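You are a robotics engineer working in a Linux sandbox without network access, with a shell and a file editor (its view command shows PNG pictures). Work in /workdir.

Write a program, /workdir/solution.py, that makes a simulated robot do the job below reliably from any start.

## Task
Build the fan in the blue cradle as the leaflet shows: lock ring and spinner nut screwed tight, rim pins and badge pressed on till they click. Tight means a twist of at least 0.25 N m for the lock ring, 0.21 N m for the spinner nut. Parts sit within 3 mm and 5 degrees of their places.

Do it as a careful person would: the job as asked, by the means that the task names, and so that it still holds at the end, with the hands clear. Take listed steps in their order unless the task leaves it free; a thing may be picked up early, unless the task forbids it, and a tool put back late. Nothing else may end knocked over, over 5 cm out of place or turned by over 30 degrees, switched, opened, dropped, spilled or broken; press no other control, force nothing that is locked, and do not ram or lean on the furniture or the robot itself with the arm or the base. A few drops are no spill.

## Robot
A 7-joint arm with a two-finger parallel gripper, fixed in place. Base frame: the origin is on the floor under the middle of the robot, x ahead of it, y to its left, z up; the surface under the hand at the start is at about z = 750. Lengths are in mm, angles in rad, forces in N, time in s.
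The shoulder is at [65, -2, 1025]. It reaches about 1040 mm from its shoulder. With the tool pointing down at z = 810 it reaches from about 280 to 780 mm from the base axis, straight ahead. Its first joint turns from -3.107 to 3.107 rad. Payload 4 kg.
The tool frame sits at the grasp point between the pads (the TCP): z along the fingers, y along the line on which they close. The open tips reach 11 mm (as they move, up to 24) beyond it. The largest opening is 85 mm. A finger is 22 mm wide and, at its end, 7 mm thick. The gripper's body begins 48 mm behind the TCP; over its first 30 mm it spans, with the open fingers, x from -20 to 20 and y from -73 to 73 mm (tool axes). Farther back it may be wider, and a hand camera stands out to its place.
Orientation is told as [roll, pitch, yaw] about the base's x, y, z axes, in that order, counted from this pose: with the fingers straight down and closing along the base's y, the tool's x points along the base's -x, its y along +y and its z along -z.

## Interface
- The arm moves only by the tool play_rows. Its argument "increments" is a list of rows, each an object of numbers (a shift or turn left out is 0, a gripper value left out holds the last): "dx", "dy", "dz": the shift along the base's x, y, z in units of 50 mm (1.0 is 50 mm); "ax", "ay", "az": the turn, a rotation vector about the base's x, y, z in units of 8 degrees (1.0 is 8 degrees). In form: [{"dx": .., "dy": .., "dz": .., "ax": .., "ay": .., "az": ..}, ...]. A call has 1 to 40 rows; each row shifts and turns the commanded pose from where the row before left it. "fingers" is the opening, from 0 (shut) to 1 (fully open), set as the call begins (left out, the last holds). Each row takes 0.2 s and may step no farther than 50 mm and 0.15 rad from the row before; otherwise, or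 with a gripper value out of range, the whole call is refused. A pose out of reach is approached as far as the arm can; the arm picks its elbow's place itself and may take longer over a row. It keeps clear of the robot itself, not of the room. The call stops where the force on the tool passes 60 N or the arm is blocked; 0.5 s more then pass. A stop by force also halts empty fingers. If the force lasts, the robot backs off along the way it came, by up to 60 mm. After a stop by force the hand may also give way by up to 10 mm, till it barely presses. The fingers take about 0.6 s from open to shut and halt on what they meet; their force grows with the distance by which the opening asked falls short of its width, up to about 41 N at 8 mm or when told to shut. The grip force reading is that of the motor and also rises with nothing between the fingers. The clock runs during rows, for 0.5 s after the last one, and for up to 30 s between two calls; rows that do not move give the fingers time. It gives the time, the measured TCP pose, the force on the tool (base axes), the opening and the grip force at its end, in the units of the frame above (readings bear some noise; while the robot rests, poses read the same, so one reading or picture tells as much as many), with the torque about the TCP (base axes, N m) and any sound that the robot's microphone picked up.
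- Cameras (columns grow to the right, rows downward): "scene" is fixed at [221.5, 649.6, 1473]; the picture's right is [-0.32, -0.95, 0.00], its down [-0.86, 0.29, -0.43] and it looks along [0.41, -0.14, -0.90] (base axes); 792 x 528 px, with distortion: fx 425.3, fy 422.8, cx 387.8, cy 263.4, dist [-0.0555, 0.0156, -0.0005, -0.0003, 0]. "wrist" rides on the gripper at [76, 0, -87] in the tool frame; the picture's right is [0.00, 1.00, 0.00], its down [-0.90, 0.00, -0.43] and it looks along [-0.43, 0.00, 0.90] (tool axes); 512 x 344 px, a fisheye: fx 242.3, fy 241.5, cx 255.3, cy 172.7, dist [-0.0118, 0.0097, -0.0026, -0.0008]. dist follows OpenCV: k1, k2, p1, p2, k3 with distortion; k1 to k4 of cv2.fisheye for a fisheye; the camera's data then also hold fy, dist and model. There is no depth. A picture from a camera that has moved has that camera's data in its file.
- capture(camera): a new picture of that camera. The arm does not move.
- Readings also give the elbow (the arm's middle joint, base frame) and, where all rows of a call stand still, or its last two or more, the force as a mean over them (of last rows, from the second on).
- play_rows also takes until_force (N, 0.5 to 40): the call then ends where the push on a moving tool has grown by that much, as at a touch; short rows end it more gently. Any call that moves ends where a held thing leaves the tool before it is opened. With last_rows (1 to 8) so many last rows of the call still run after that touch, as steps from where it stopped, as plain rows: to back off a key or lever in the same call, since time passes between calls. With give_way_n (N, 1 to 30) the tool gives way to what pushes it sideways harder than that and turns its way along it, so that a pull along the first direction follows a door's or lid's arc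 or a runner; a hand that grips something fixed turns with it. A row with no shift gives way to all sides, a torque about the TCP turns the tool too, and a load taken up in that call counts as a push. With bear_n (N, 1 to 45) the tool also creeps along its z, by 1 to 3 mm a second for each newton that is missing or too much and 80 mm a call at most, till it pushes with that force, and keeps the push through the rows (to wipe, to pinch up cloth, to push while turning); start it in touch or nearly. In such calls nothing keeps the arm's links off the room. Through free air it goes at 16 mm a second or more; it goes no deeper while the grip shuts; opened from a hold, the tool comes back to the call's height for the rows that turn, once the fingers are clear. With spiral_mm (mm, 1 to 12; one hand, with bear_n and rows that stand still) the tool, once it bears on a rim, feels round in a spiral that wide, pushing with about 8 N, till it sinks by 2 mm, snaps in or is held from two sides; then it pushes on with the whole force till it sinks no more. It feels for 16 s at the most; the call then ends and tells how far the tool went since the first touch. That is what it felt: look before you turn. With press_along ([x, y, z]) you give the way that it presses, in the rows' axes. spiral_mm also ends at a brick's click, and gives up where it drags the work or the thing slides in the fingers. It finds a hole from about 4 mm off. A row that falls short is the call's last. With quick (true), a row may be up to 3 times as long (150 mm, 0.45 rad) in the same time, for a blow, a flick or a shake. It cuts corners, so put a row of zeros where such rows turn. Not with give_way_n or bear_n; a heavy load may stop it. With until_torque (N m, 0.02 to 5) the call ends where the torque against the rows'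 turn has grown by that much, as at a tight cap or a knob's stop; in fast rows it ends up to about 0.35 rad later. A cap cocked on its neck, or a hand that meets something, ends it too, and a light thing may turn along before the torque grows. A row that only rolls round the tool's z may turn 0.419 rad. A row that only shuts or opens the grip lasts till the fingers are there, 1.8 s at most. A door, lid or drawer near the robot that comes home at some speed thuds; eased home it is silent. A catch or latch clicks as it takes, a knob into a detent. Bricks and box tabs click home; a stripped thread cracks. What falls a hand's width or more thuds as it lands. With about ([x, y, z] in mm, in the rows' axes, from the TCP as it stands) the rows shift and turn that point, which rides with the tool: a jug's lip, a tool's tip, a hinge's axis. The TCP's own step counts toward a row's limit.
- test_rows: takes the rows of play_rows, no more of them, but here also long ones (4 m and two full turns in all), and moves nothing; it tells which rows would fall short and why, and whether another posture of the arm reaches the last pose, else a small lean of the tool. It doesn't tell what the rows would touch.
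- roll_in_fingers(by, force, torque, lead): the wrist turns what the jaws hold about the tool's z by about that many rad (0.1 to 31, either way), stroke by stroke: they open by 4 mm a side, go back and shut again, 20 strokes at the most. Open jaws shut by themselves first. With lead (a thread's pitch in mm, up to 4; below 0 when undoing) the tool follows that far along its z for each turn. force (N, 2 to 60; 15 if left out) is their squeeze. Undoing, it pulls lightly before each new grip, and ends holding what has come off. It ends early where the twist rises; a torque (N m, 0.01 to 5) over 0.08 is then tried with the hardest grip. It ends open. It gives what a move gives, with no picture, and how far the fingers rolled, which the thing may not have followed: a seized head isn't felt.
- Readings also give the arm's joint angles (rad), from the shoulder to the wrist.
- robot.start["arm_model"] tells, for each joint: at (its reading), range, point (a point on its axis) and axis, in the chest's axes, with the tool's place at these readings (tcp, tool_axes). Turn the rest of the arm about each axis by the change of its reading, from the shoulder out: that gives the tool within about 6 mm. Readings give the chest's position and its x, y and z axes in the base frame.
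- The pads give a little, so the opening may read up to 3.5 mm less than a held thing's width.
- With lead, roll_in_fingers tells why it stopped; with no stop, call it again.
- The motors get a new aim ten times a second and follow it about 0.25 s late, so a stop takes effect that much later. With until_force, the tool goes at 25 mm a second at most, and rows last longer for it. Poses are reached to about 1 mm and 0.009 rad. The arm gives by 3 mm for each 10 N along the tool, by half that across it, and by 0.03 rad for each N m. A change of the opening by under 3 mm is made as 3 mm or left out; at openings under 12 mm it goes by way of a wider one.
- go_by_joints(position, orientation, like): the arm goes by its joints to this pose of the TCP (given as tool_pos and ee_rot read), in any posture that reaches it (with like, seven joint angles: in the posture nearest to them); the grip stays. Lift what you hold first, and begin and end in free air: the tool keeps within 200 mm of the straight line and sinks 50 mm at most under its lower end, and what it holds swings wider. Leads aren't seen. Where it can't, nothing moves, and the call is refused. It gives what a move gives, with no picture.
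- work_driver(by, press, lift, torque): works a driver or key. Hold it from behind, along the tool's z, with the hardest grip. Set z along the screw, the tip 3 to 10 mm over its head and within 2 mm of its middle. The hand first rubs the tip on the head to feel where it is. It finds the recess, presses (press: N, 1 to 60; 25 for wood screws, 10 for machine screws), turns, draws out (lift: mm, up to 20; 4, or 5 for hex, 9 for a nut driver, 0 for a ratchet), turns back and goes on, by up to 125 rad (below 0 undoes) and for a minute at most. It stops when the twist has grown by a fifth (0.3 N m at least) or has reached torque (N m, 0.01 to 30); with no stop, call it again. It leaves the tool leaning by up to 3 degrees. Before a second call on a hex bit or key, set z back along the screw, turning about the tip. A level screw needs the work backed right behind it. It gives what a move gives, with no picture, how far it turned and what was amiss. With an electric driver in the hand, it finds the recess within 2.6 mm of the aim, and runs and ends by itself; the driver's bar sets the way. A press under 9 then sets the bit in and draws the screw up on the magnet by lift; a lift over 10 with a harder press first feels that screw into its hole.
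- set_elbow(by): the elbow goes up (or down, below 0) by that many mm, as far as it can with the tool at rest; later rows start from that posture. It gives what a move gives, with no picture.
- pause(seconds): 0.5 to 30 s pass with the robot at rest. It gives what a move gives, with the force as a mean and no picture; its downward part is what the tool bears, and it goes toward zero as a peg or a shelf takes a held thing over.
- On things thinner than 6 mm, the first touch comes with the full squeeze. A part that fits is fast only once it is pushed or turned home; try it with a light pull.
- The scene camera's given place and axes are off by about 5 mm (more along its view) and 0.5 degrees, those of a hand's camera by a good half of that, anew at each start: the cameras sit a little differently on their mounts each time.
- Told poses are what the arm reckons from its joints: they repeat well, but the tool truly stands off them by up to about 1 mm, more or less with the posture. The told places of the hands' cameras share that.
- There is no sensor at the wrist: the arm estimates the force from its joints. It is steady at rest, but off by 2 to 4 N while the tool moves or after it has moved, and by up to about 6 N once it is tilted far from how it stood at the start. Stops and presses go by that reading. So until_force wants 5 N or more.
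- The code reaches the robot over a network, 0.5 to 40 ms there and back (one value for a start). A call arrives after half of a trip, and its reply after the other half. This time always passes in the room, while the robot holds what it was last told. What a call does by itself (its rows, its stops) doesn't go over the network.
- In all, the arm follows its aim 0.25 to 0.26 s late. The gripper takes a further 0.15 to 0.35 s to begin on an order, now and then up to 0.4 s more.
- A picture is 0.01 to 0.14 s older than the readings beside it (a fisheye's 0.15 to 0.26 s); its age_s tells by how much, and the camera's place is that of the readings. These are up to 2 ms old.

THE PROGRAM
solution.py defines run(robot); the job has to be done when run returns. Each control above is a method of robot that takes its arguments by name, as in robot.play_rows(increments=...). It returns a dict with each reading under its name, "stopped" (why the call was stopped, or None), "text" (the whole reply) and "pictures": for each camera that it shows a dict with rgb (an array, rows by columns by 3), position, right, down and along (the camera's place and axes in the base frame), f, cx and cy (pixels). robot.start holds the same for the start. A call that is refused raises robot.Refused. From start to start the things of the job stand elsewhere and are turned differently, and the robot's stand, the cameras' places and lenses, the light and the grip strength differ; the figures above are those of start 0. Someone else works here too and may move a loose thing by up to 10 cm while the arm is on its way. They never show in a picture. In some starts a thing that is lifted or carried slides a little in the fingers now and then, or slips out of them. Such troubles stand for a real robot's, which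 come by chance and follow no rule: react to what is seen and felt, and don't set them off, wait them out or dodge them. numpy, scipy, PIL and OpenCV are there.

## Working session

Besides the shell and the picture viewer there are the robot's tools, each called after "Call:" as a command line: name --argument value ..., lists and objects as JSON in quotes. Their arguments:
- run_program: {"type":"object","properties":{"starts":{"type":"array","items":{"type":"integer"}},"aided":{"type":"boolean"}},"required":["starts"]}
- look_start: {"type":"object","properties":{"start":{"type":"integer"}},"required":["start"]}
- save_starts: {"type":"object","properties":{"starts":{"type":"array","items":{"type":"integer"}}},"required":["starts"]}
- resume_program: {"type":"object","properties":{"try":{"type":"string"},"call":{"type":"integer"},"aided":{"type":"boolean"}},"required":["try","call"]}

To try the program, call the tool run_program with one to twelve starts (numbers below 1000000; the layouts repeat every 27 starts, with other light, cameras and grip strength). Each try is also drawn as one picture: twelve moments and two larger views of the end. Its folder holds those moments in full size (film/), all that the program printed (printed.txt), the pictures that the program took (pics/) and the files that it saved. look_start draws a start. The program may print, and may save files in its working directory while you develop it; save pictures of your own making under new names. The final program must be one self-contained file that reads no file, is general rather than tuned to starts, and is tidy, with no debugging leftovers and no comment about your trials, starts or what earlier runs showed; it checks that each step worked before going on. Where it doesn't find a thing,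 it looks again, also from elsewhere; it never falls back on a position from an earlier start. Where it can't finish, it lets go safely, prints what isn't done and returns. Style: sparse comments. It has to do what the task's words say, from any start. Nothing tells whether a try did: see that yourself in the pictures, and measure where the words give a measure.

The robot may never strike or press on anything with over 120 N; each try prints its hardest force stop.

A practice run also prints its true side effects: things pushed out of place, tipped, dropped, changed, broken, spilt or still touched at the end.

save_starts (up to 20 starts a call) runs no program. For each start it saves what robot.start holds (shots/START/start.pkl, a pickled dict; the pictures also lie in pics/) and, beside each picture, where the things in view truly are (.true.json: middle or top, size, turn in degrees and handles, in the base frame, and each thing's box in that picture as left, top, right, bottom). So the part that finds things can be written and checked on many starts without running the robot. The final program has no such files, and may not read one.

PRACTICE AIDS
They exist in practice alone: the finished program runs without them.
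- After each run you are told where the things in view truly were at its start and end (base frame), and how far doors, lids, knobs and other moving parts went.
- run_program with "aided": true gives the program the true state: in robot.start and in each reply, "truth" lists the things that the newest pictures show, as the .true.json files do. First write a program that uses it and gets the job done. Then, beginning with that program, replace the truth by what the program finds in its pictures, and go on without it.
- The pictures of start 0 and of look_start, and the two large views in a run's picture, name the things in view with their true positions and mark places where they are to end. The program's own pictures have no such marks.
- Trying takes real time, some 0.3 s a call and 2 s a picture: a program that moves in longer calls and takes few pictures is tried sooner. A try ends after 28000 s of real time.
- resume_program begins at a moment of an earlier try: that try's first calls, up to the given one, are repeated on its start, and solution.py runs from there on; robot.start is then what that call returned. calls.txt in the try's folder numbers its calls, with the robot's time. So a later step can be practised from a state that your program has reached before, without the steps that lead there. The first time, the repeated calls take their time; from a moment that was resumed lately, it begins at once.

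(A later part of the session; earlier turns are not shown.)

```bash
cd /workdir && cat src/e_cell.py && cat dev/spy2.py dev/x11.py dev/sum.sh dev/press.py && ls -d */ | head -50
```

```text
# ---------------------------------------------------------------- getting about and finding things

HOVER = 40.0


def tool_for(hold, p, R):
    """The tool's pose that brings a thing held like `hold` to p, R."""
    tool = R @ hold[1].T
    return p - tool @ hold[0], tool


class Cell:
    """The arm among the things on the bench."""

    def __init__(self, robot):
        self.robot, self.arm = robot, Arm(robot)
        self.mount = np.zeros(6)
        self.things, self.spots = [], []
        self.cradle = self.rack = self.held = self.grasp = self.hold = None

    def all(self, kind):
        return [thing for thing in self.things if thing.kind is kind]

    def fixed(self):
        return [thing for thing in self.things if not thing.loose]

    def held_pose(self):
        return self.arm.p + self.arm.R @ self.hold[0], self.arm.R @ self.hold[1]

    def room(self, points, ignore=(), enough=30.0, extra=()):
        """The gap between the points and the things, if it is less than enough."""
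        gap = enough
        for thing in (*self.things, *extra):
            if thing is not self.held and thing not in ignore:
                near = norm(points - thing.p) < np.hypot(thing.kind.radius, thing.kind.height) + max(gap, 0)
                if near.any():
                    gap = min(gap, thing.distance(points[near]).min())
        return gap

    def clearance(self, p, R, enough=30.0):
        """The gap that the hand, with what it holds, leaves to the things and the bench."""
        skin = hand_skin(self.grasp.width if self.held else self.arm.opening)
        if self.held:
            skin = np.vstack([skin, self.held.kind.skin @ self.hold[1].T + self.hold[0]])
        points = skin @ R.T + p
        return min(self.room(points, enough=enough), points[:, 2].min() - BENCH)

    def route(self, p, R, margin=16.0):
        """The lowest clear way to a pose: up, round the base and down."""
        arm, room = self.arm, functools.partial(self.clearance, enough=margin + 3)
        a, b = arm.polar(arm.aim_p, arm.aim_R, arm.reply["joint angles"][6]), arm.polar(p, R)
        leaving, arriving = (min(margin, room(*pose) - 3) for pose in ((arm.aim_p, arm.aim_R), (p, R)))
        across = min(margin, max(leaving, arriving) + 6) if norm(p - arm.aim_p) < 60 else margin
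        for cost in range(16):
            for pull in range(min(cost, 4) + 1):
                over = [c.copy() for c in (a, b)]
                for c in over:
                    c[1], c[2] = min(c[1], max(c[1] - 25 * pull ** 1.7, 380)), max(a[2], b[2]) + 22 * (cost - pull)
                legs = [arm.arc(c, d) for c, d in zip([a, *over], [*over, b])]
                if all(arm.span(*pose) < arm.longest and room(*pose) >= need
                       for i, need in ((1, across), (0, leaving), (2, arriving)) for pose in legs[i]):
                    return sum(legs, []) or [(p, R)]
        raise Trouble("no clear way")

    def unwind(self):
        """Turns the upper arm back, which can wind up when the elbow passes over the shoulder."""
        arm = self.arm
        side = bearing(arm.p - arm.shoulder)
        near, far = (arm.shoulder + 55 * UP + reach * heading(side) for reach in (315, 400))
        if not arm.play(self.route(near, attitude(side))):
            arm.shift(max(near[2] - arm.p[2], 0) * UP)
        # With the upper arm upright it can spin without swinging the hand.
        arm.note(self.robot.set_elbow(by=200))
        with contextlib.suppress(self.robot.Refused):
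            arm.note(self.robot.go_by_joints(position=far.tolist(), orientation=[0, 0, float(wrap(side + np.pi))],
                                             like=arm.posture(far, attitude(side))[0].tolist()))
        arm.resync()

    def travel(self, p, R):
        arm = self.arm
        for tries in range(4):
            if tries == 2 or abs(arm.reply["joint angles"][2]) > 1.4:
                self.unwind()
            arm.play(self.route(p, R))
            if arm.reply["stopped"]:
                raise Trouble(f"stopped on the way ({arm.reply['stopped']})")
            arm.raise_elbow()
            if norm(arm.p - p) < 4 and norm(rotvec(arm.R @ R.T)) < 0.04:
                return
        raise Trouble("a pose was not reached")

    def look(self):
        arm = self.arm
        arm.rest()
        return View(self.robot.capture(camera="wrist")["pictures"]["wrist"], self.mount, arm.p, arm.R, arm.width)

    def look_down(self, target, height, side):
        """A picture from over a place, or from as near to that as the arm gets with ease."""
        inward = unit(vec((self.arm.shoulder - target)[:2], 0))
        for back in range(0, 500, 25):
            for lean in (25 * DEG, 12 * DEG, 40 * DEG):
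                R = attitude(side, lean)
                p = target + back * inward + height * UP - R @ LENS
                if self.arm.ease(p, R) > 0.3 and self.room(hand_skin(85) @ R.T + p) > 25:
                    self.travel(p, R)
                    return self.look()
        raise Trouble("no place to look from")

    def overviews(self, shift=0.0):
        cradle = self.cradle
        self.arm.grip(85)
        return [self.look_down(cradle.p + cradle.R @ vec(shift, v + shift, 0), 400, cradle.yaw) for v in (350, 0, -350)]

    def chart(self, views, pitch=2.5):
        return Chart(views, self.cradle.p + 60 * self.cradle.R[:, 0], self.cradle.yaw, (340, 620), pitch)

    def find_cradle(self):
        arm, views = self.arm, []
        start = bearing(arm.p - arm.shoulder)
        for step in (-15, -45, -75, 15, -105, 45, -135):
            self.travel(*arm.from_polar(vec(start + step * DEG, 330, 1080, 0, -0.44, 0)))
            views.append(self.look())
            found = Chart(views, arm.shoulder, 0, (750, 750), 5).peaks(CRADLE.marks, CRADLE.turns, 60, 1)
            if found and found[0][0] > (0.45 if len(views) < 3 else 0.2):
                return Thing(CRADLE, found[0][1], spin(found[0][2]))
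        raise Trouble("the cradle was not found")

    def find_leaflet(self, views):
        chart = self.chart(views, 5)
        found = chart.peaks(LEAFLET.marks, self.cradle.yaw + np.arange(-42, 43, 3) * DEG, 100, 1)
        if found and found[0][0] > 0.4:
            _, edge, yaw = found[0]
            R = spin(yaw) @ turn([0, 26 * DEG, 0])
            self.things = [thing for thing in self.things if thing.kind is not LEAFLET]
            self.things.append(Thing(LEAFLET, edge + 96 * R[:, 0], R))

    def calibrate(self, overview):
        """Measures the cradle and the camera's mounting from pictures all round."""
        seed, views = self.cradle, [overview]
        middle = seed.p + seed.R @ vec(-72, 0, 165)
        outward = bearing(middle - self.arm.shoulder)
        stands = [(middle, outward + a * DEG, 0) for a in (-140, -47, 47, 140)]
        stands += [(middle + s * 90 * seed.R[:, 1], seed.yaw + s * 70 * DEG, 20 * DEG) for s in (1, -1)]
        for p, side, lean in stands:
            if self.arm.ease(p, attitude(side, lean)) > 0:
                self.travel(p, attitude(side, lean))
                views.append(self.look())

        def scene(x):
            p, R = seed.p + x[6:9], spin(seed.yaw + x[9])
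            for view in views:
                view.remount(x[:6])
            return [(view, kind.pieces, q, R) for view in views for kind, q in ((CRADLE, p), (RACK, p + R @ RACK_AT))]

        x, quality = solve(scene, [4, 4, 5, 0.01, 0.01, 0.01, 10, 10, 0, 0.1], (12, 10, 8, 6, 4, 3, 2, 2))
        if quality < 0.65:
            raise Trouble("the cradle could not be measured")
        self.mount = x[:6]
        self.cradle, self.rack = (Thing(kind, *item[2:]) for kind, item in zip((CRADLE, RACK), scene(x)))
        self.things = self.all(LEAFLET) + [self.cradle, self.rack]
        return views[1:]

    def search(self, chart, kind, count, but=None):
        """The likeliest things of a kind on a chart, leaving out what is known already, except `but`."""
        found = []
        for score, spot, yaw in chart.peaks(kind.marks, kind.turns, max(11, kind.radius), 2 * count + 10):
            middle = (spot + UP * max(kind.middle, 6))[None]
            others = [thing for thing in self.things if thing is not but and thing.kind not in (CRADLE, RACK)]
            if score < 0.3 or any(thing.distance(middle)[0] < 0 for thing in others):
                continue
            views = [view for view in chart.views if view.sees(middle) and all(
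                pin.distance(np.linspace(middle[0], view.eye, 100)).min() > 0 for pin in others if pin.kind is PIN)]
            if views:
                views.sort(key=lambda view: norm(view.eye - spot))
                quality, thing = recognise(views[:4], kind, spot, yaw, self.room(middle, [but]) < 17)
                found.append((score * quality, thing))
        kept = []
        for worth, thing in sorted(found, key=lambda item: -item[0]):
            racked = self.rack.distance(thing.middle[None])[0] < 0
            if worth > 0.33 and not racked and all(norm(thing.middle - other.middle) > 9 for other in kept):
                kept.append(thing)
        return kept[:count]

    def missing(self):
        return {kind: count - len(self.all(kind)) for kind, count in PARTS.items() if len(self.all(kind)) < count}

    def add_found(self, chart):
        for kind, count in self.missing().items():
            self.things += self.search(chart, kind, count)

    def find_missing(self):
        for shift in (-70, 70, 0):
            if self.missing():
                self.add_found(self.chart(self.overviews(shift)))

    def survey(self):
        """Finds the cradle, the leaflet, all parts and the places where parts may be put down."""
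        self.things = []
        self.cradle = self.find_cradle()
        views = self.overviews()
        self.find_leaflet(views)
        for _, spot, yaw in self.chart(views).peaks(CRADLE.marks, self.cradle.yaw + np.arange(-6, 7) * DEG, 60, 1):
            self.cradle = Thing(CRADLE, spot, spin(yaw))
        views += self.calibrate(views[1])
        for view in views:
            view.remount(self.mount)
        self.find_leaflet(views[:3])
        chart = self.chart(views)
        self.add_found(chart)
        self.find_missing()
        bare = chart.match([("bench", disc(0, 30, 0), True)], 0)[::10, ::10].ravel() > 0.75
        spots = chart.grid[::10, ::10].reshape(-1, 3)
        for thing in self.things:
            bare |= thing.loose & (norm(spots - thing.p) < thing.kind.radius + 15)
        local = (spots - self.cradle.p) @ self.cradle.R
        self.spots = spots[bare & (local[:, 0] > RACK_AT[0] - 15) & (np.abs(local[:, 1]) < 470)]

    def locate(self, thing):
        """Measures a thing from where the hand stands; tells whether it was still there."""
        if not thing.loose:
            pieces = PIN.pieces[:1] if thing.kind is PIN else thing.kind.pieces
            p, _, quality = fit([self.look()], pieces, thing.p, thing.R, (0.7, 0.7, 0.3, 0, 0, 0), (3, 2, 2))
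            thing.loose = quality < 0.3
            thing.p = thing.p if thing.loose else p
            return not thing.loose
        propped = self.room(thing.middle[None], [thing]) < 17
        quality, seen = recognise([self.look()], thing.kind, thing.middle, thing.yaw, propped)
        others = [other for other in self.all(thing.kind) if other is not thing]
        if quality < 0.5 or any(norm(other.middle - seen.middle) < 9 for other in others):
            return False
        thing.p, thing.R = seen.p, seen.R
        return True

    def seek(self, thing):
        """Finds a thing again: near its last place first, then on the whole bench."""
        self.arm.grip(85)
        place = vec(thing.p[:2], BENCH)
        outward = bearing(place - self.arm.shoulder)
        for shift in (None, 0, -70, 70):
            if shift is None:
                views = [self.look_down(place, 320, outward + a) for a in (-0.6, 0.6)]
                chart = Chart(views, place, 0, (150 + thing.kind.radius,) * 2)
            else:
                chart = self.chart(self.overviews(shift))
            for seen in self.search(chart, thing.kind, 1, thing):
                thing.p, thing.R, thing.loose = seen.p, seen.R, True
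                return
        self.things.remove(thing)
        raise Trouble(f"the {thing.kind.name} is not to be found")
TRUE = {'fan motor': MOTOR, 'dished rear guard': REAR_GUARD, 'shaft collar': COLLAR, 'small impeller': IMPELLER, 'small front guard': FRONT_GUARD,
        'lock ring': RING, 'spinner nut': NUT, 'centre badge': BADGE, 'rim pin': PIN, 'leaflet': LEAFLET}
_J = [None]
def rel(p): c = _J[0].cradle; return ((p - c.p) @ c.R).round(1) if c else p
def _show(x):
    if isinstance(x, Thing): return f'{x.kind.name}@{rel(x.p)}y{x.yaw / DEG:.0f}t{x.tilt / DEG:.0f}'
    if isinstance(x, Kind): return x.name
    if isinstance(x, Grip): return f'grip(side {bearing(x.R[:, 0]) / DEG:.0f} lean {np.arccos(-x.R[2, 2].clip(-1, 1)) / DEG:.0f} cost {x.cost:.1f})'
    if isinstance(x, (tuple, list)): return '(' + ' '.join(filter(None, map(_show, x[:8]))) + ')' if len(x) < 14 else ''
    if isinstance(x, np.ndarray): return str(rel(x) if x.shape == (3,) and x[2] > 700 else x) if x.ndim == 1 else ''
    if isinstance(x, (float, np.floating)): return f'{x:.2f}'
    return str(x) if isinstance(x, (str, int, bool, np.bool_)) or x is None else ''
def trace(cls, *names):
    for name in names:
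        def wrap_(f, name=name):
            @functools.wraps(f)
            def g(self, *a, **k):
                _J[0] = self; t = _time.process_time(); args = _show(a)
                try: r = f(self, *a, **k)
                except Trouble as e:
                    log(f'{name}{args} TROUBLE {e}'); raise
                log(f'{name}{args} -> {_show(r)} [{_time.process_time() - t:.1f}s]'); return r
            return g
        if hasattr(cls, name): setattr(cls, name, wrap_(getattr(cls, name)))
trace(Job, 'find_cradle', 'search', 'seek', 'plan', 'plan_move', 'put_down', 'recover', 'lower', 'inspect', 'press')
_recognise, _fit = recognise, fit
def recognise(views, kind, spot, yaw, *a):
    q, t = _recognise(views, kind, spot, yaw, *a)
    if len(views) == 1 and norm(views[0].eye - spot) < 280:
        log(f'  seen {_show(t)} q{q:.2f} moved {(t.middle - spot)[:2]}'); snap(views[0], [(kind.pieces, t.p, t.R)], kind.name)
    return q, t
def fit(views, pieces, p, R, slack, *a, **k):
    p2, R2, q = _fit(views, pieces, p, R, slack, *a, **k)
    name = [n for n, kd in _KINDS.items() if kd.pieces and any(x is y for x in pieces for y in kd.pieces)]
    ax = k.get('axes', a[1] if len(a) > 1 else _J[0].cradle.R)
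    log(f'  fit {name[0] if name else ""} at {rel(p2)} d{(p2 - p) @ ax} r{rotvec(R2 @ R.T) @ ax / DEG} q{q:.2f} -> s{_shot[0] + 1}'); snap(views[0], [(pieces, p2, R2)], 'fit ' + (name[0] if name else ''))
    return p2, R2, q
def truth_near(job, p, r=30):
    for t in job.robot.truth or []:
        if norm(vec(t['centre']) - p) < r: log('   TRUTH', t['name'], rel(vec(t['centre'])), t['yaw'], t['tilt'], t['foot_top_z'])
def slip(self):
    p, R = self.held_pose(); k = self.held.kind
    c = p + R @ vec((-6.3, 4.6) if k is IMPELLER else (0, 0), 0 if k is PIN else k.height / 2)
    ts = [t for t in self.robot.truth or [] if TRUE.get(t['name']) is k]
    if ts:
        t = min(ts, key=lambda t: norm(vec(t['centre']) - c)); d = (vec(t['centre']) - c) @ self.arm.R * ([0, 0, 1] if k is IMPELLER else [1, 1, .3] if k is REAR_GUARD else 1)
        log(f"   HOLD {k.name} truth-believed (tool) {d.round(1)} tilt {t['tilt']} vs {np.arccos(R[2, 2].clip(-1, 1)) / DEG:.0f}", 'SLID' if norm(d) > 2.5 else '')
_check = Job.check_hold
def check_hold(self, *a):
    p = self.held_pose()[0]; r = _check(self, *a)
    log(f'   check_hold {self.held.kind.name} -> {r} changed {norm(self.held_pose()[0] - p):.1f}', 'ADOPTED' if len(a) > 1 and norm(self.held_pose()[0] - p) > 1.9 else ''); slip(self); return r
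Job.check_hold = check_hold
_press = Job.press
def press(self, tip, p, limit, idle, *w):
    arm = self.arm; out = self.outward(p); out = unit(out) if norm(out) > .5 else vec(1, 0, 0); ax = np.array([out, np.cross(UP, out), UP]); rows = []; move = Arm.play
    def note(): rows.append('%.1f,%.1f,%.1f:%.0f,%.0f,%.0f' % (*ax @ (arm.p + arm.R @ tip - p), *ax @ arm.force))
    def spy(*a, **k): r = move(*a, **k); note(); return r
    note(); Arm.play = spy
    try: return _press(self, tip, p, limit, idle, *w)
    finally: Arm.play = move; log(f'   PRESS idle {idle:.0f}', ' '.join(rows))
Job.press = press
_release = Job.release
def release(self, *a):
    if self.held.kind is PIN and self.robot.truth:
        p = self.held_pose()[0]; ts = [t for t in self.robot.truth if t['name'] == 'rim pin' and norm(vec(t['centre']) - p) < 6 and t['tilt'] < 20]
        if ts and p[2] < 790: log('   GAP', ts[0]['centre'][2] - 766, round(p[2] - 766, 1), round(self.arm.force[2], 1))
    return _release(self, *a)
Job.release = release
_attempt = Job.attempt
def attempt(self, step, *a):
    if step.__name__ == 'rack_pin': return _attempt(self, step, *a)
    name = step.__name__ + ''.join(_show(x).replace(' ', '') for x in a) + (str(7 - len(self.lugs)) if step.__name__ == 'fit_pin' else '')
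    log('>> STEP', name, 't', self.robot.last['time']); r = _attempt(self, step, *a)
    if not r: checkpoint(self, name)
    return r
Job.attempt = attempt
trace(Job, 'rack_pin', 'fit_motor', 'put_on', 'confirm', 'sits', 'screw_on', 'fit_pin', 'fit_badge', 'clear_way', 'survey', 'lay_down')
def finish(job):
    if job.robot.truth and job.foot is not None:
        job.look()
        for t in job.robot.truth:
            if t['name'] != 'leaflet': log('   END', t['name'], rel(vec(t['centre'])), t['yaw'], t['tilt'])
def run(robot):
    job = Job(Spy(robot))
    try:
        job.build()
    except Exception:
        log(_tb.format_exc()); print(_tb.format_exc())
    finish(job)
#!/bin/bash
# one summary per run folder
for d in /workdir/runs/$1*; do echo "=== $(basename $d): $(tail -1 $d/printed.txt | cut -c1-200)"; grep -E "TROUBLE|SLID|ADOPTED|Error|REFUSED|heard: [^s]|^seek|^(sits|press|lower).*-> False|left the| slid " $d/log.txt | grep -v "^rack_pin.*cannot be reached" | sed -E 's/ +/ /g; s/\[ /[/g; s/\. / /g; s/ \]/]/g; s/ m\[[^]]*\]//; s/truth-believed \(tool\)//' | cut -c1-${2:-170} | uniq -c | sed -E 's/^ +1 //' | head -${3:-14}; done
import sys,glob,re
import numpy as np, cv2
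im=np.full((720,1100,3),255,np.uint8)
X=lambda h:int(100+(12-h)*40); Y=lambda f:int(680-f*20)
for h in range(-12,13,2): cv2.line(im,(X(h),0),(X(h),700),(220,220,220)); cv2.putText(im,str(h),(X(h),715),0,.45,(0,0,0))
for f in range(0,35,5): cv2.line(im,(60,Y(f)),(1100,Y(f)),(220,220,220)); cv2.putText(im,str(f),(20,Y(f)),0,.45,(0,0,0))
n=0
for pre in sys.argv[1:]:
  for f in sorted(glob.glob(f'runs/{pre}*/log.txt')):
    L=open(f).read().split('\n')
    for i,l in enumerate(L):
        if l.startswith('press(') and (' 28.00 ' in l or '(30 14' in l) and L[i+1].strip().startswith('PRESS'):
            idle=float(L[i+1].split()[2])
            pts=np.array([[float(x) for x in re.split('[,:]',t)] for t in L[i+1].split()[3:]])
            ok='-> True' in l; n+=1
            nxt=next((m for m in L[i+2:] if m.startswith(('fit_pin','press('))),'')
            c=(0,160,0) if ok else (255,0,0) if '(50 16' in nxt and 'True' in nxt else (0,0,255)
            P=pts[:-1] if ok else pts
            cv2.polylines(im,[np.array([(X(p[2]),Y(p[5]-idle)) for p in P])],False,c,2 if c[2] else 1,cv2.LINE_AA)
            if not ok: print(f[5:17],c,pts[-1],idle)
print(n); cv2.imwrite('view/press.png',im)
__pycache__/
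dev/
pics/
runs/
shots/
src/
src_w4/
src_w5/
src_w6/
start0/
view/
```

```bash
cd /workdir && cp -r src src_w7 && ls runs | grep 056 && python dev/press.py 056 && for s in 48 50 58; do d=$(ls -d runs/056*_$s* 2>/dev/null | head -1); echo $d; done
```

```text
056_start48
056_start49
056_start50
056_start51
056_start52
056_start53
056_start58
056_start62
056_start64
056_start65
056_start66
056_start48/ (0, 0, 255) [10.7 -0.1 -6.5 -2.  -3.  30. ] 0.0
056_start50/ (0, 0, 255) [ 5.9 -2.7 -7.1  7.   3.  31. ] 1.0
056_start50/ (0, 0, 255) [ 0.5 -0.2  6.6  5.  -2.   9. ] -1.0
056_start50/ (0, 0, 255) [ 4.6 -0.8 -8.8  7.  -6.  32. ] 0.0
056_start50/ (0, 0, 255) [11.6  0.3 -7.4 -1.  -4.  30. ] -0.0
056_start58/ (0, 0, 255) [ 0.8 -0.1  6.8  3.   2.   9. ] -1.0
056_start58/ (0, 0, 255) [ 0.4 -0.1  7.2  4.   3.   9. ] -1.0
056_start58/ (0, 0, 255) [ 5.3 -1.3 -5.   6.   4.  31. ] 0.0
57
```

View /workdir/view/press.png

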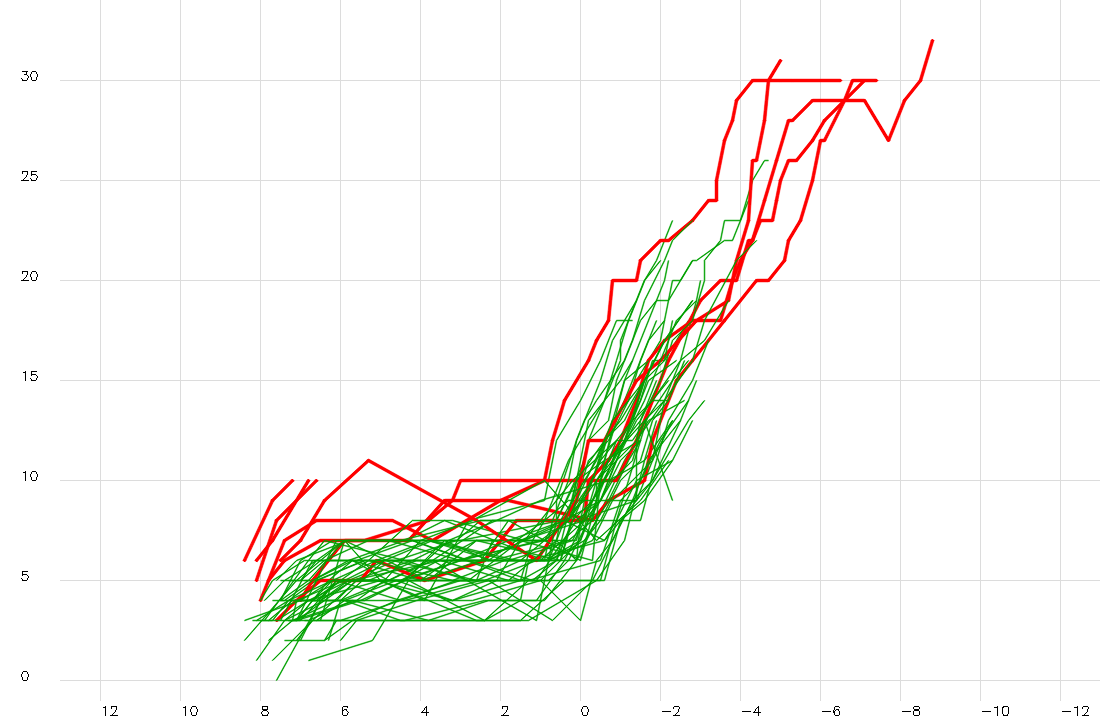

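```bash
cd /workdir && for s in 48 58; do echo "=== $s"; awk '/>> STEP fit_pin/{f=1} f' runs/056_start$s/log.txt | grep -E "STEP|PRESS|^press|fit FRONT|fit PIN|TROUBLE|heard|seek|END rim|END small front" | sed -E 's/ +/ /g' | cut -c1-420 | head -48; done
```

```text
=== 48
>> STEP fit_pin1 t 1187.2
 #563 play1 t1221.7 p[448.0, 517.6, 882.8] f[1.8, -2.0, 20.1] m[-0.32, 0.09, 0.08] q[0.9, 1.0, -0.2] w12.8 g43.6 heard: snap
press([-5.29 -0. 26.33] [ 99.7 54.8 113.7] ((-2.50 2.50 6 6.50) (30 14 13 9.50)) 1.80) -> True [0.0s]
 PRESS idle 2 0.9,-0.5,8.0:1,-0,5 1.3,-0.8,7.7:1,-1,5 1.3,-0.9,7.3:2,-1,6 1.7,-1.2,6.6:2,-1,7 2.5,-1.9,5.4:3,-1,8 4.0,-2.4,4.0:3,-2,8 4.7,-3.0,3.1:3,-2,8 5.4,-3.5,0.9:4,-3,9 5.7,-3.3,0.6:1,-3,10 6.1,-3.5,-0.1:-1,-3,13 6.3,-3.5,-0.2:-2,-2,14 6.3,-3.4,-0.6:-2,-2,16 6.4,-3.4,-1.0:-3,-2,17 6.5,-3.3,-1.3:-2,-2,18 6.6,-3.2,-1.9:-2,-2,21 6.7,-3.2,-2.1:-3,-2,22 6.9,-3.1,-2.2:-3,-2,23 6.9,-3.4,-6.9:-1,-2,20
>> STEP fit_pin2 t 1227.0
 #588 play1 t1253.5 p[287.1, 365.9, 884.7] f[-2.6, 1.0, 9.4] m[-0.07, -0.15, 0.12] q[1.0, 0.5, -0.0] w12.5 g43.7 heard: snap
press([ 5.52 0. 25.82] [-96.7 58.1 114.1] ((-2.50 2.50 6 6.50) (30 14 13 9.50)) -0.40) -> True [0.0s]
 PRESS idle -0 0.7,0.0,6.9:1,-1,5 0.5,-0.5,5.7:1,0,5 1.6,-0.1,4.2:1,-0,6 2.8,0.3,3.2:2,-1,7 4.2,0.1,1.5:2,1,7 5.1,0.5,0.4:1,-0,8 5.7,-0.1,-0.3:2,0,10 5.9,-0.4,-0.6:2,0,11 6.3,-0.7,-1.5:2,0,12 6.2,-0.6,-4.8:2,-2,9
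>> STEP fit_pin3 t 1258.1
 #617 play1 t1288.1 p[497.1, 304.2, 882.9] f[-4.3, -2.3, 15.0] m[-0.33, 0.07, 0.15] q[0.4, 0.7, -0.2] w12.5 g43.0 heard: snap
press([ 5.11 -0. 26.03] [ -2. -114.7 114. ] ((-2.50 2.50 6 6.50) (30 14 13 9.50)) 0.50) -> True [0.0s]
 PRESS idle 0 1.1,0.2,7.0:-0,1,4 1.2,0.2,6.7:-0,1,5 1.7,0.0,5.8:-0,-0,6 2.5,-0.4,4.4:0,-1,7 4.3,-0.7,3.0:1,-2,7 5.1,-1.1,0.5:0,-3,8 5.3,-1.0,-0.1:-2,-2,9 5.3,-1.1,-0.5:-2,-3,11 5.6,-1.3,-0.8:-2,-4,13 5.6,-1.3,-1.2:-2,-4,14 5.7,-1.0,-1.5:-2,-5,16 5.8,-0.9,-1.9:-2,-6,18 5.5,-1.1,-6.8:-1,-5,15
>> STEP fit_pin4 t 1292.7
 #650 play1 t1323.7 p[323.0, 487.9, 882.9] f[-0.6, 1.7, 17.0] m[-0.22, -0.07, -0.07] q[1.0, 0.7, -0.2] w12.8 g43.6 heard: snap
press([-4.41 0. 26.5 ] [ 2.2 113.7 113.8] ((-2.50 2.50 6 6.50) (30 14 13 9.50)) 1.20) -> True [0.1s]
 PRESS idle 1 1.1,-0.3,7.6:1,-2,4 2.5,-0.5,6.8:2,-2,5 2.7,-0.4,5.8:2,-1,6 3.7,-0.6,4.6:3,-2,7 4.8,-1.2,3.1:4,-1,8 5.5,-1.4,2.5:2,-1,9 5.6,-1.4,0.6:3,-1,9 6.0,-1.1,0.6:1,-2,10 6.1,-1.1,0.1:1,-1,13 6.2,-1.5,-0.3:1,-1,15 6.3,-1.5,-0.5:1,-1,16 6.4,-1.5,-0.8:1,-0,18 6.4,-1.4,-1.4:1,0,20 6.5,-1.5,-1.6:1,1,21 6.5,-1.5,-1.9:1,1,22 6.6,-1.4,-2.3:0,1,24 6.5,-1.7,-7.1:2,-1,17
>> STEP fit_pin5 t 1328.5
 #679 play1 t1363.5 p[373.7, 274.3, 884.5] f[-3.5, -2.9, 11.3] m[-0.37, 0.25, -0.16] q[1.1, 0.5, 0.6] w12.5 g44.2 heard: snap
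press([-4.96 -0. 26.6 ] [-99.4 -55.1 114.2] ((-2.50 2.50 6 6.50) (30 14 13 9.50)) 1.60) -> True [0.0s]
 PRESS idle 2 0.1,-0.1,6.3:0,-0,4 0.0,0.1,6.0:1,0,6 1.1,-0.2,4.8:-0,-0,7 1.5,-0.5,3.7:1,-1,8 2.8,-1.3,2.2:1,-3,10 3.9,-1.8,1.2:-1,-2,10 5.0,-2.0,0.1:-0,-1,10 6.2,-1.9,-1.4:2,-2,11 6.3,-1.7,-1.8:3,-2,13 6.6,-1.5,-2.3:3,-2,15 6.6,-1.1,-5.9:4,-3,11
>> STEP fit_pin6 t 1368.5
press([-5.14 -0. 26.33] [ 98.1 -59. 113.8] ((-2.50 2.50 6 6.50) (30 14 13 9.50)) 0.20) -> False [0.1s]
 PRESS idle 0 1.0,0.2,7.8:2,-1,5 1.3,0.3,7.4:2,-1,6 2.0,0.3,6.5:2,-1,7 2.6,0.5,5.4:3,-1,7 4.0,0.7,3.8:4,-1,8 4.3,0.8,3.2:1,1,9 4.5,0.8,3.0:0,-0,10 4.7,0.6,0.9:1,-1,10 4.8,0.8,0.7:-3,-1,12 5.0,0.8,0.4:-5,-2,14 5.5,0.8,-0.2:-6,-2,16 5.6,0.8,-0.4:-5,-2,17 5.7,0.7,-0.7:-5,-2,18 6.1,0.8,-0.8:-4,-2,20 6.9,0.9,-1.4:-3,-2,20 7.1,0.8,-1.5:-3,-2,21 7.9,0.8,-2.0:-3,-2,22 8.2,0.7,-2.2:-2,-2,22 8.7,0.8,-2.8:-2,-3,23 9.2,0.8,-3.2:
press([ 0. 0. 23.84] [101.6 -61.1 124.7] ((3 4) (50 16)) 1.20 2.59) -> False [0.2s]
 PRESS idle 1 -0.1,-0.5,7.8:1,1,1 0.8,-0.3,7.1:2,1,1 1.0,-0.3,6.8:2,1,2 1.0,-0.2,5.6:2,2,2 0.2,-0.0,2.7:2,2,2 0.3,0.5,2.2:2,2,4 5.1,-0.4,1.8:1,2,6 5.7,-0.2,1.6:0,2,7 6.8,-0.2,1.4:1,1,9 7.6,0.3,1.2:1,1,11 5.7,0.9,1.3:3,1,12 8.4,1.2,0.2:-1,-0,13 8.1,-0.9,-0.0:0,2,14 8.8,1.2,0.5:4,1,15 9.7,2.1,-0.0:-3,-1,19 9.1,-0.2,-0.2:-0,2,19 9.5,1.9,-0.0:5,1,20 10.5,2.7,-0.6:-2,-1,24 9.8,0.5,-0.8:-0,2,25 10.4,2.3,-0.9:6,1,25 10.7,2.
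fit_pin() TROUBLE a pin did not click
>> STEP fit_pin6 t 1477.9
 #799 play4 t1496.8 p[530.7, 430.2, 892.7] f[1.5, 5.9, 14.6] m[0.09, -0.07, 0.03] q[0.7, 0.9, -0.0] w0.0 g34.2 heard: snap | stops so far: 1
press([ 0. 0. 23.84] [100.8 -61.9 124.7] ((3 4) (50 16)) 2.40 2.58) -> True [0.1s]
 PRESS idle 2 -0.1,0.4,8.0:0,1,2 -0.1,0.6,7.2:0,1,4 0.2,0.8,6.8:1,1,5 0.6,0.5,4.5:0,1,4 -0.2,-0.1,2.8:-0,1,5 3.8,-0.3,2.5:-2,1,6 4.3,-0.2,2.4:-1,2,7 4.7,0.0,2.2:-1,1,8 5.8,-0.1,1.9:-1,1,11 6.5,-0.8,1.5:1,2,11 4.8,2.2,1.0:2,2,12 9.7,0.7,0.6:1,-1,14 8.2,-0.1,-0.0:0,2,16 7.2,1.2,-0.0:4,0,17 10.1,1.4,-1.1:1,-1,18 7.5,1.8,-1.6:0,3,18 6.4,5.2,-5.8:3,5,15
>> STEP fit_badge t 1499.3
 #865 play1 t1577.3 p[410.4, 396.5, 953.0] f[-3.8, -3.6, 30.9] m[-0.38, 0.3, -0.09] q[1.0, 0.6, 0.4] w0.0 g33.6 heard: snap | stops so far: 1
press([ 0. 0. 23.84] [ 0.4 -0.2 179.2] ((3 4) (50 16)) 1.50 0.00) -> True [0.1s]
 PRESS idle 2 -0.2,0.0,7.7:1,-0,2 -0.1,-0.1,6.7:1,-0,1 -0.1,-0.3,5.2:1,1,1 0.0,0.0,3.6:1,0,0 0.1,0.0,2.2:1,0,1 0.5,0.1,1.1:0,0,3 0.5,0.2,1.1:0,0,5 0.5,0.4,1.0:-0,-0,8 0.4,0.4,1.0:0,0,9 0.4,0.5,0.9:-0,-0,12 0.5,0.6,0.9:-1,-1,15 0.5,0.7,0.9:-1,-1,17 0.5,0.8,0.8:-2,-2,20 0.6,0.8,0.8:-2,-2,22 0.6,0.8,0.8:-2,-3,23 0.6,0.8,0.7:-2,-3,25 0.6,0.8,0.7:-3,-3,26 0.7,0.8,0.7:-3,-4,28 0.7,0.9,0.7:-3,-4,30 0.7,1.1,0.5:-4,-4,31 0.5,
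 END small front guard [ 0.2 -0.4 142. ] 132.0 0
 END rim pin [ 6.7 113.5 114. ] 11.0 0
 END rim pin [-95.2 61.2 115. ] -1.0 0
 END rim pin [ -4.9 -114.2 114. ] 148.0 0
 END rim pin [ 96.3 -62.7 114. ] 73.0 0
 END rim pin [-101. -51.9 115. ] 28.0 0
 END rim pin [102.1 51.9 114. ] 136.0 0
=== 58
>> STEP fit_pin1 t 1123.8
 #537 play1 t1156.3 p[445.9, 517.8, 882.6] f[0.0, 0.1, 13.2] m[-0.2, -0.14, 0.04] q[0.9, 1.0, -0.1] w12.8 g42.9 heard: snap
press([-4.39 -0. 25.91] [ 98.7 56.8 113.8] ((-2.50 2.50 6 6.50) (30 14 13 9.50)) 0.60) -> True [0.0s]
 PRESS idle 1 0.8,0.2,7.8:1,1,3 1.6,-0.1,7.2:2,-0,4 2.2,-0.5,6.1:2,-0,5 2.5,-0.8,5.6:2,-0,6 3.0,-1.3,5.1:3,-0,6 3.8,-1.5,2.5:3,-0,6 6.1,-1.3,1.0:3,-1,6 6.8,-1.7,0.0:1,-1,4 7.1,-1.6,-0.4:0,-0,7 7.4,-1.2,-0.8:1,-1,8 7.5,-1.5,-1.3:0,-0,10 7.6,-1.5,-1.7:-0,-0,12 7.6,-1.3,-2.1:-1,-0,13 7.6,-1.3,-2.5:-1,-0,14 7.8,-1.3,-2.9:-2,-0,16 7.7,-1.3,-6.9:0,0,13
>> STEP fit_pin2 t 1161.3
press([ 5.18 0. 27.39] [-97.8 58. 114. ] ((-2.50 2.50 6 6.50) (30 14 13 9.50)) -1.20) -> False [0.0s]
 PRESS idle -1 0.2,-0.4,8.1:2,0,5 0.7,-0.2,7.7:2,1,6 0.8,-0.1,6.8:3,2,9
press([ 5.18 0. 27.39] [-97. 57.2 114. ] ((-2.50 2.50 6 6.50) (30 14 13 9.50)) -0.70) -> False [0.0s]
 PRESS idle -1 -0.0,-0.2,8.4:2,1,5 0.5,-0.0,7.7:3,2,8 0.4,-0.1,7.2:4,3,9
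press([ 5.18 0. 27.39] [-97. 58.9 114. ] ((-2.50 2.50 6 6.50) (30 14 13 9.50)) 0.40) -> False [0.1s]
 PRESS idle 0 0.1,-0.1,7.5:-1,2,6 0.5,0.3,7.0:1,1,7 0.6,0.3,6.4:2,2,9 1.2,0.3,5.3:3,3,11 2.8,-0.8,2.6:3,2,8 4.9,0.6,1.1:2,2,6 5.7,0.8,0.1:3,3,9 6.0,0.7,-0.2:3,3,12 6.0,0.5,-0.6:3,3,12 6.9,-0.0,-1.4:5,3,15 6.5,-0.0,-2.0:5,3,16 5.6,-0.6,-2.9:4,2,18 5.3,-0.8,-3.7:4,2,19 5.5,-1.1,-3.9:3,3,21 5.3,-1.0,-4.2:4,2,23 5.4,-1.1,-4.3:5,3,26 5.4,-1.1,-4.4:5,3,26 5.4,-1.2,-4.6:5,3,28 5.4,-1.1,-4.7:6,4,30 5.3,-1.3,-5.0:6,4,31
press([ 0. 0. 23.84] [-100.4 61. 124.9] ((3 4) (50 16)) 1.20 2.58) -> False [0.1s]
 PRESS idle 1 0.3,0.7,7.7:-0,1,1 0.1,0.6,6.3:-1,1,4 -0.0,0.3,5.2:0,1,5 1.8,0.1,3.7:1,1,5 2.9,0.4,2.2:-0,1,5 3.4,-0.2,2.3:-1,1,6 3.5,-0.4,2.1:-0,1,10 5.0,-3.1,1.6:-1,-1,11 3.6,-2.5,1.4:3,3,15 5.5,-0.5,1.0:2,-0,15 5.5,-3.8,0.3:-2,-0,17 4.8,-4.3,0.4:5,1,21 4.9,-3.7,0.5:3,-4,20 5.5,-5.2,-0.3:-1,-2,22 4.0,-4.9,-0.2:5,0,25 4.8,-4.7,-0.3:4,-4,24 5.5,-5.8,-0.9:1,-1,26 4.6,-5.8,-0.9:6,1,29 4.6,-5.0,-0.8:4,-4,28 5.1,-6.5,-1.4:
seek(rim pin@[-97. 58.9 119. ]y75t0) -> None [1.4s]
fit_pin() TROUBLE a pin did not click
>> STEP fit_pin2 t 1284.0
 #659 play1 t1311.4 p[499.2, 305.6, 884.6] f[-2.3, -0.8, 10.2] m[0.1, 0.28, 0.01] q[0.5, 0.7, -0.1] w12.8 g43.0 heard: snap
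press([ 5.09 0. 27.25] [ -0.3 -114.2 114.5] ((-2.50 2.50 6 6.50) (30 14 13 9.50)) 0.00) -> True [0.0s]
 PRESS idle 0 0.3,-0.6,6.2:1,-1,4 0.9,-0.6,5.7:0,-1,4 2.0,-0.5,4.4:2,-0,4 3.5,-0.7,2.5:2,-0,5 4.4,-1.0,1.3:2,-2,5 4.5,-1.0,-0.5:-0,-2,6 4.6,-1.0,-0.5:-1,-1,6 4.5,-1.0,-1.0:-1,-2,9 4.8,-1.0,-1.5:-1,-3,10 4.9,-0.9,-2.0:-1,-3,12 5.0,-0.8,-2.7:-1,-4,14 4.6,-0.5,-6.8:-1,-2,10
>> STEP fit_pin3 t 1316.2
 #690 play1 t1346.9 p[323.3, 487.2, 883.2] f[-2.5, -4.5, 15.5] m[-0.04, 0.14, 0.09] q[1.1, 0.7, -0.0] w12.4 g42.7 heard: snap
press([-5.04 0. 26.47] [ 2.5 114.3 113.7] ((-2.50 2.50 6 6.50) (30 14 13 9.50)) -0.10) -> True [0.0s]
 PRESS idle -0 1.2,-0.9,7.9:-1,0,4 1.6,-0.7,7.4:0,-1,5 1.9,-0.6,6.6:1,1,6 2.6,-0.5,5.9:1,1,7 3.6,-0.2,4.5:1,2,7 5.3,0.4,2.5:2,4,8 5.6,0.3,0.4:-0,4,8 5.9,0.2,0.2:-2,3,9 6.0,0.1,0.1:-2,4,10 6.0,0.3,-0.2:-3,5,13 6.0,0.2,-0.6:-3,6,14 5.9,0.2,-0.9:-3,6,16 5.9,0.2,-1.2:-2,7,18 6.6,0.2,-1.6:-2,7,20 6.7,0.1,-2.0:-3,8,21 6.3,0.2,-6.6:-2,5,16
>> STEP fit_pin4 t 1351.8
 #718 play1 t1384.8 p[375.9, 273.6, 884.2] f[-2.2, -2.4, 9.8] m[-0.08, 0.2, 0.18] q[0.9, 0.4, 0.4] w12.8 g43.0 heard: snap
press([-4.91 -0. 26.2 ] [-99.4 -54.6 114.4] ((-2.50 2.50 6 6.50) (30 14 13 9.50)) 0.80) -> True [0.0s]
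 PRESS idle 1 0.3,0.7,7.0:2,0,6 0.7,0.9,6.6:3,0,7 1.5,0.5,4.7:3,1,7 3.1,0.1,2.6:3,-1,6 4.5,-0.3,1.5:3,-2,7 5.3,0.1,0.8:2,-1,7 6.3,-0.1,-0.3:2,-3,8 6.8,-0.2,-0.8:3,-2,10 6.7,-0.0,-1.8:4,-2,12 6.8,0.1,-2.1:5,-2,15 6.7,0.3,-6.0:3,-1,10
>> STEP fit_pin5 t 1389.7
 #745 play1 t1416.6 p[533.5, 428.3, 885.0] f[-1.8, -0.4, 10.4] m[0.06, 0.32, 0.01] q[0.7, 1.0, -0.0] w12.8 g42.1 heard: snap
press([-5.21 0. 26.76] [ 99.4 -57.8 114.2] ((-2.50 2.50 6 6.50) (30 14 13 9.50)) 1.00) -> True [0.0s]
 PRESS idle 1 -0.1,-0.3,7.3:2,-1,4 0.8,0.2,6.8:2,-0,4 1.1,0.2,5.7:3,0,5 1.7,0.4,3.8:3,-0,4 2.8,1.2,2.3:3,-0,5 4.2,1.9,0.9:1,0,5 4.7,1.5,0.1:-1,0,7 4.8,1.4,-0.1:-1,0,8 4.7,1.3,-0.7:-2,-0,10 4.8,1.3,-1.2:-2,-0,12 4.8,1.3,-1.5:-2,-1,13 4.8,1.1,-5.6:-2,0,10
>> STEP fit_pin6 t 1421.3
rack_pin(rim pin@[-92.9 60.7 6.5]y-250t90) TROUBLE the rim pin cannot be reached
rack_pin(rim pin@[-92.9 60.7 6.5]y-250t90) TROUBLE the rim pin cannot be reached
rack_pin(rim pin@[-92.9 60.7 6.5]y-250t90) TROUBLE the rim pin cannot be reached
fit_pin() TROUBLE no pin is at hand
>> STEP fit_pin6 t 1426.1
rack_pin(rim pin@[-92.9 60.7 6.5]y-250t90) TROUBLE the rim pin cannot be reached
rack_pin(rim pin@[-92.9 60.7 6.5]y-250t90) TROUBLE the rim pin cannot be reached
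rack_pin(rim pin@[-92.9 60.7 6.5]y-250t90) TROUBLE the rim pin cannot be reached
fit_pin() TROUBLE no pin is at hand
>> STEP fit_pin6 t 1430.8
rack_pin(rim pin@[-92.9 60.7 6.5]y-250t90) TROUBLE the rim pin cannot be reached
rack_pin(rim pin@[-92.9 60.7 6.5]y-250t90) TROUBLE the rim pin cannot be reached
rack_pin(rim pin@[-92.9 60.7 6.5]y-250t90) TROUBLE the rim pin cannot be reached
fit_pin() TROUBLE no pin is at hand
>> STEP fit_pin6 t 1435.6
rack_pin(rim pin@[-92.9 60.7 6.5]y-250t90) TROUBLE the rim pin cannot be reached
```

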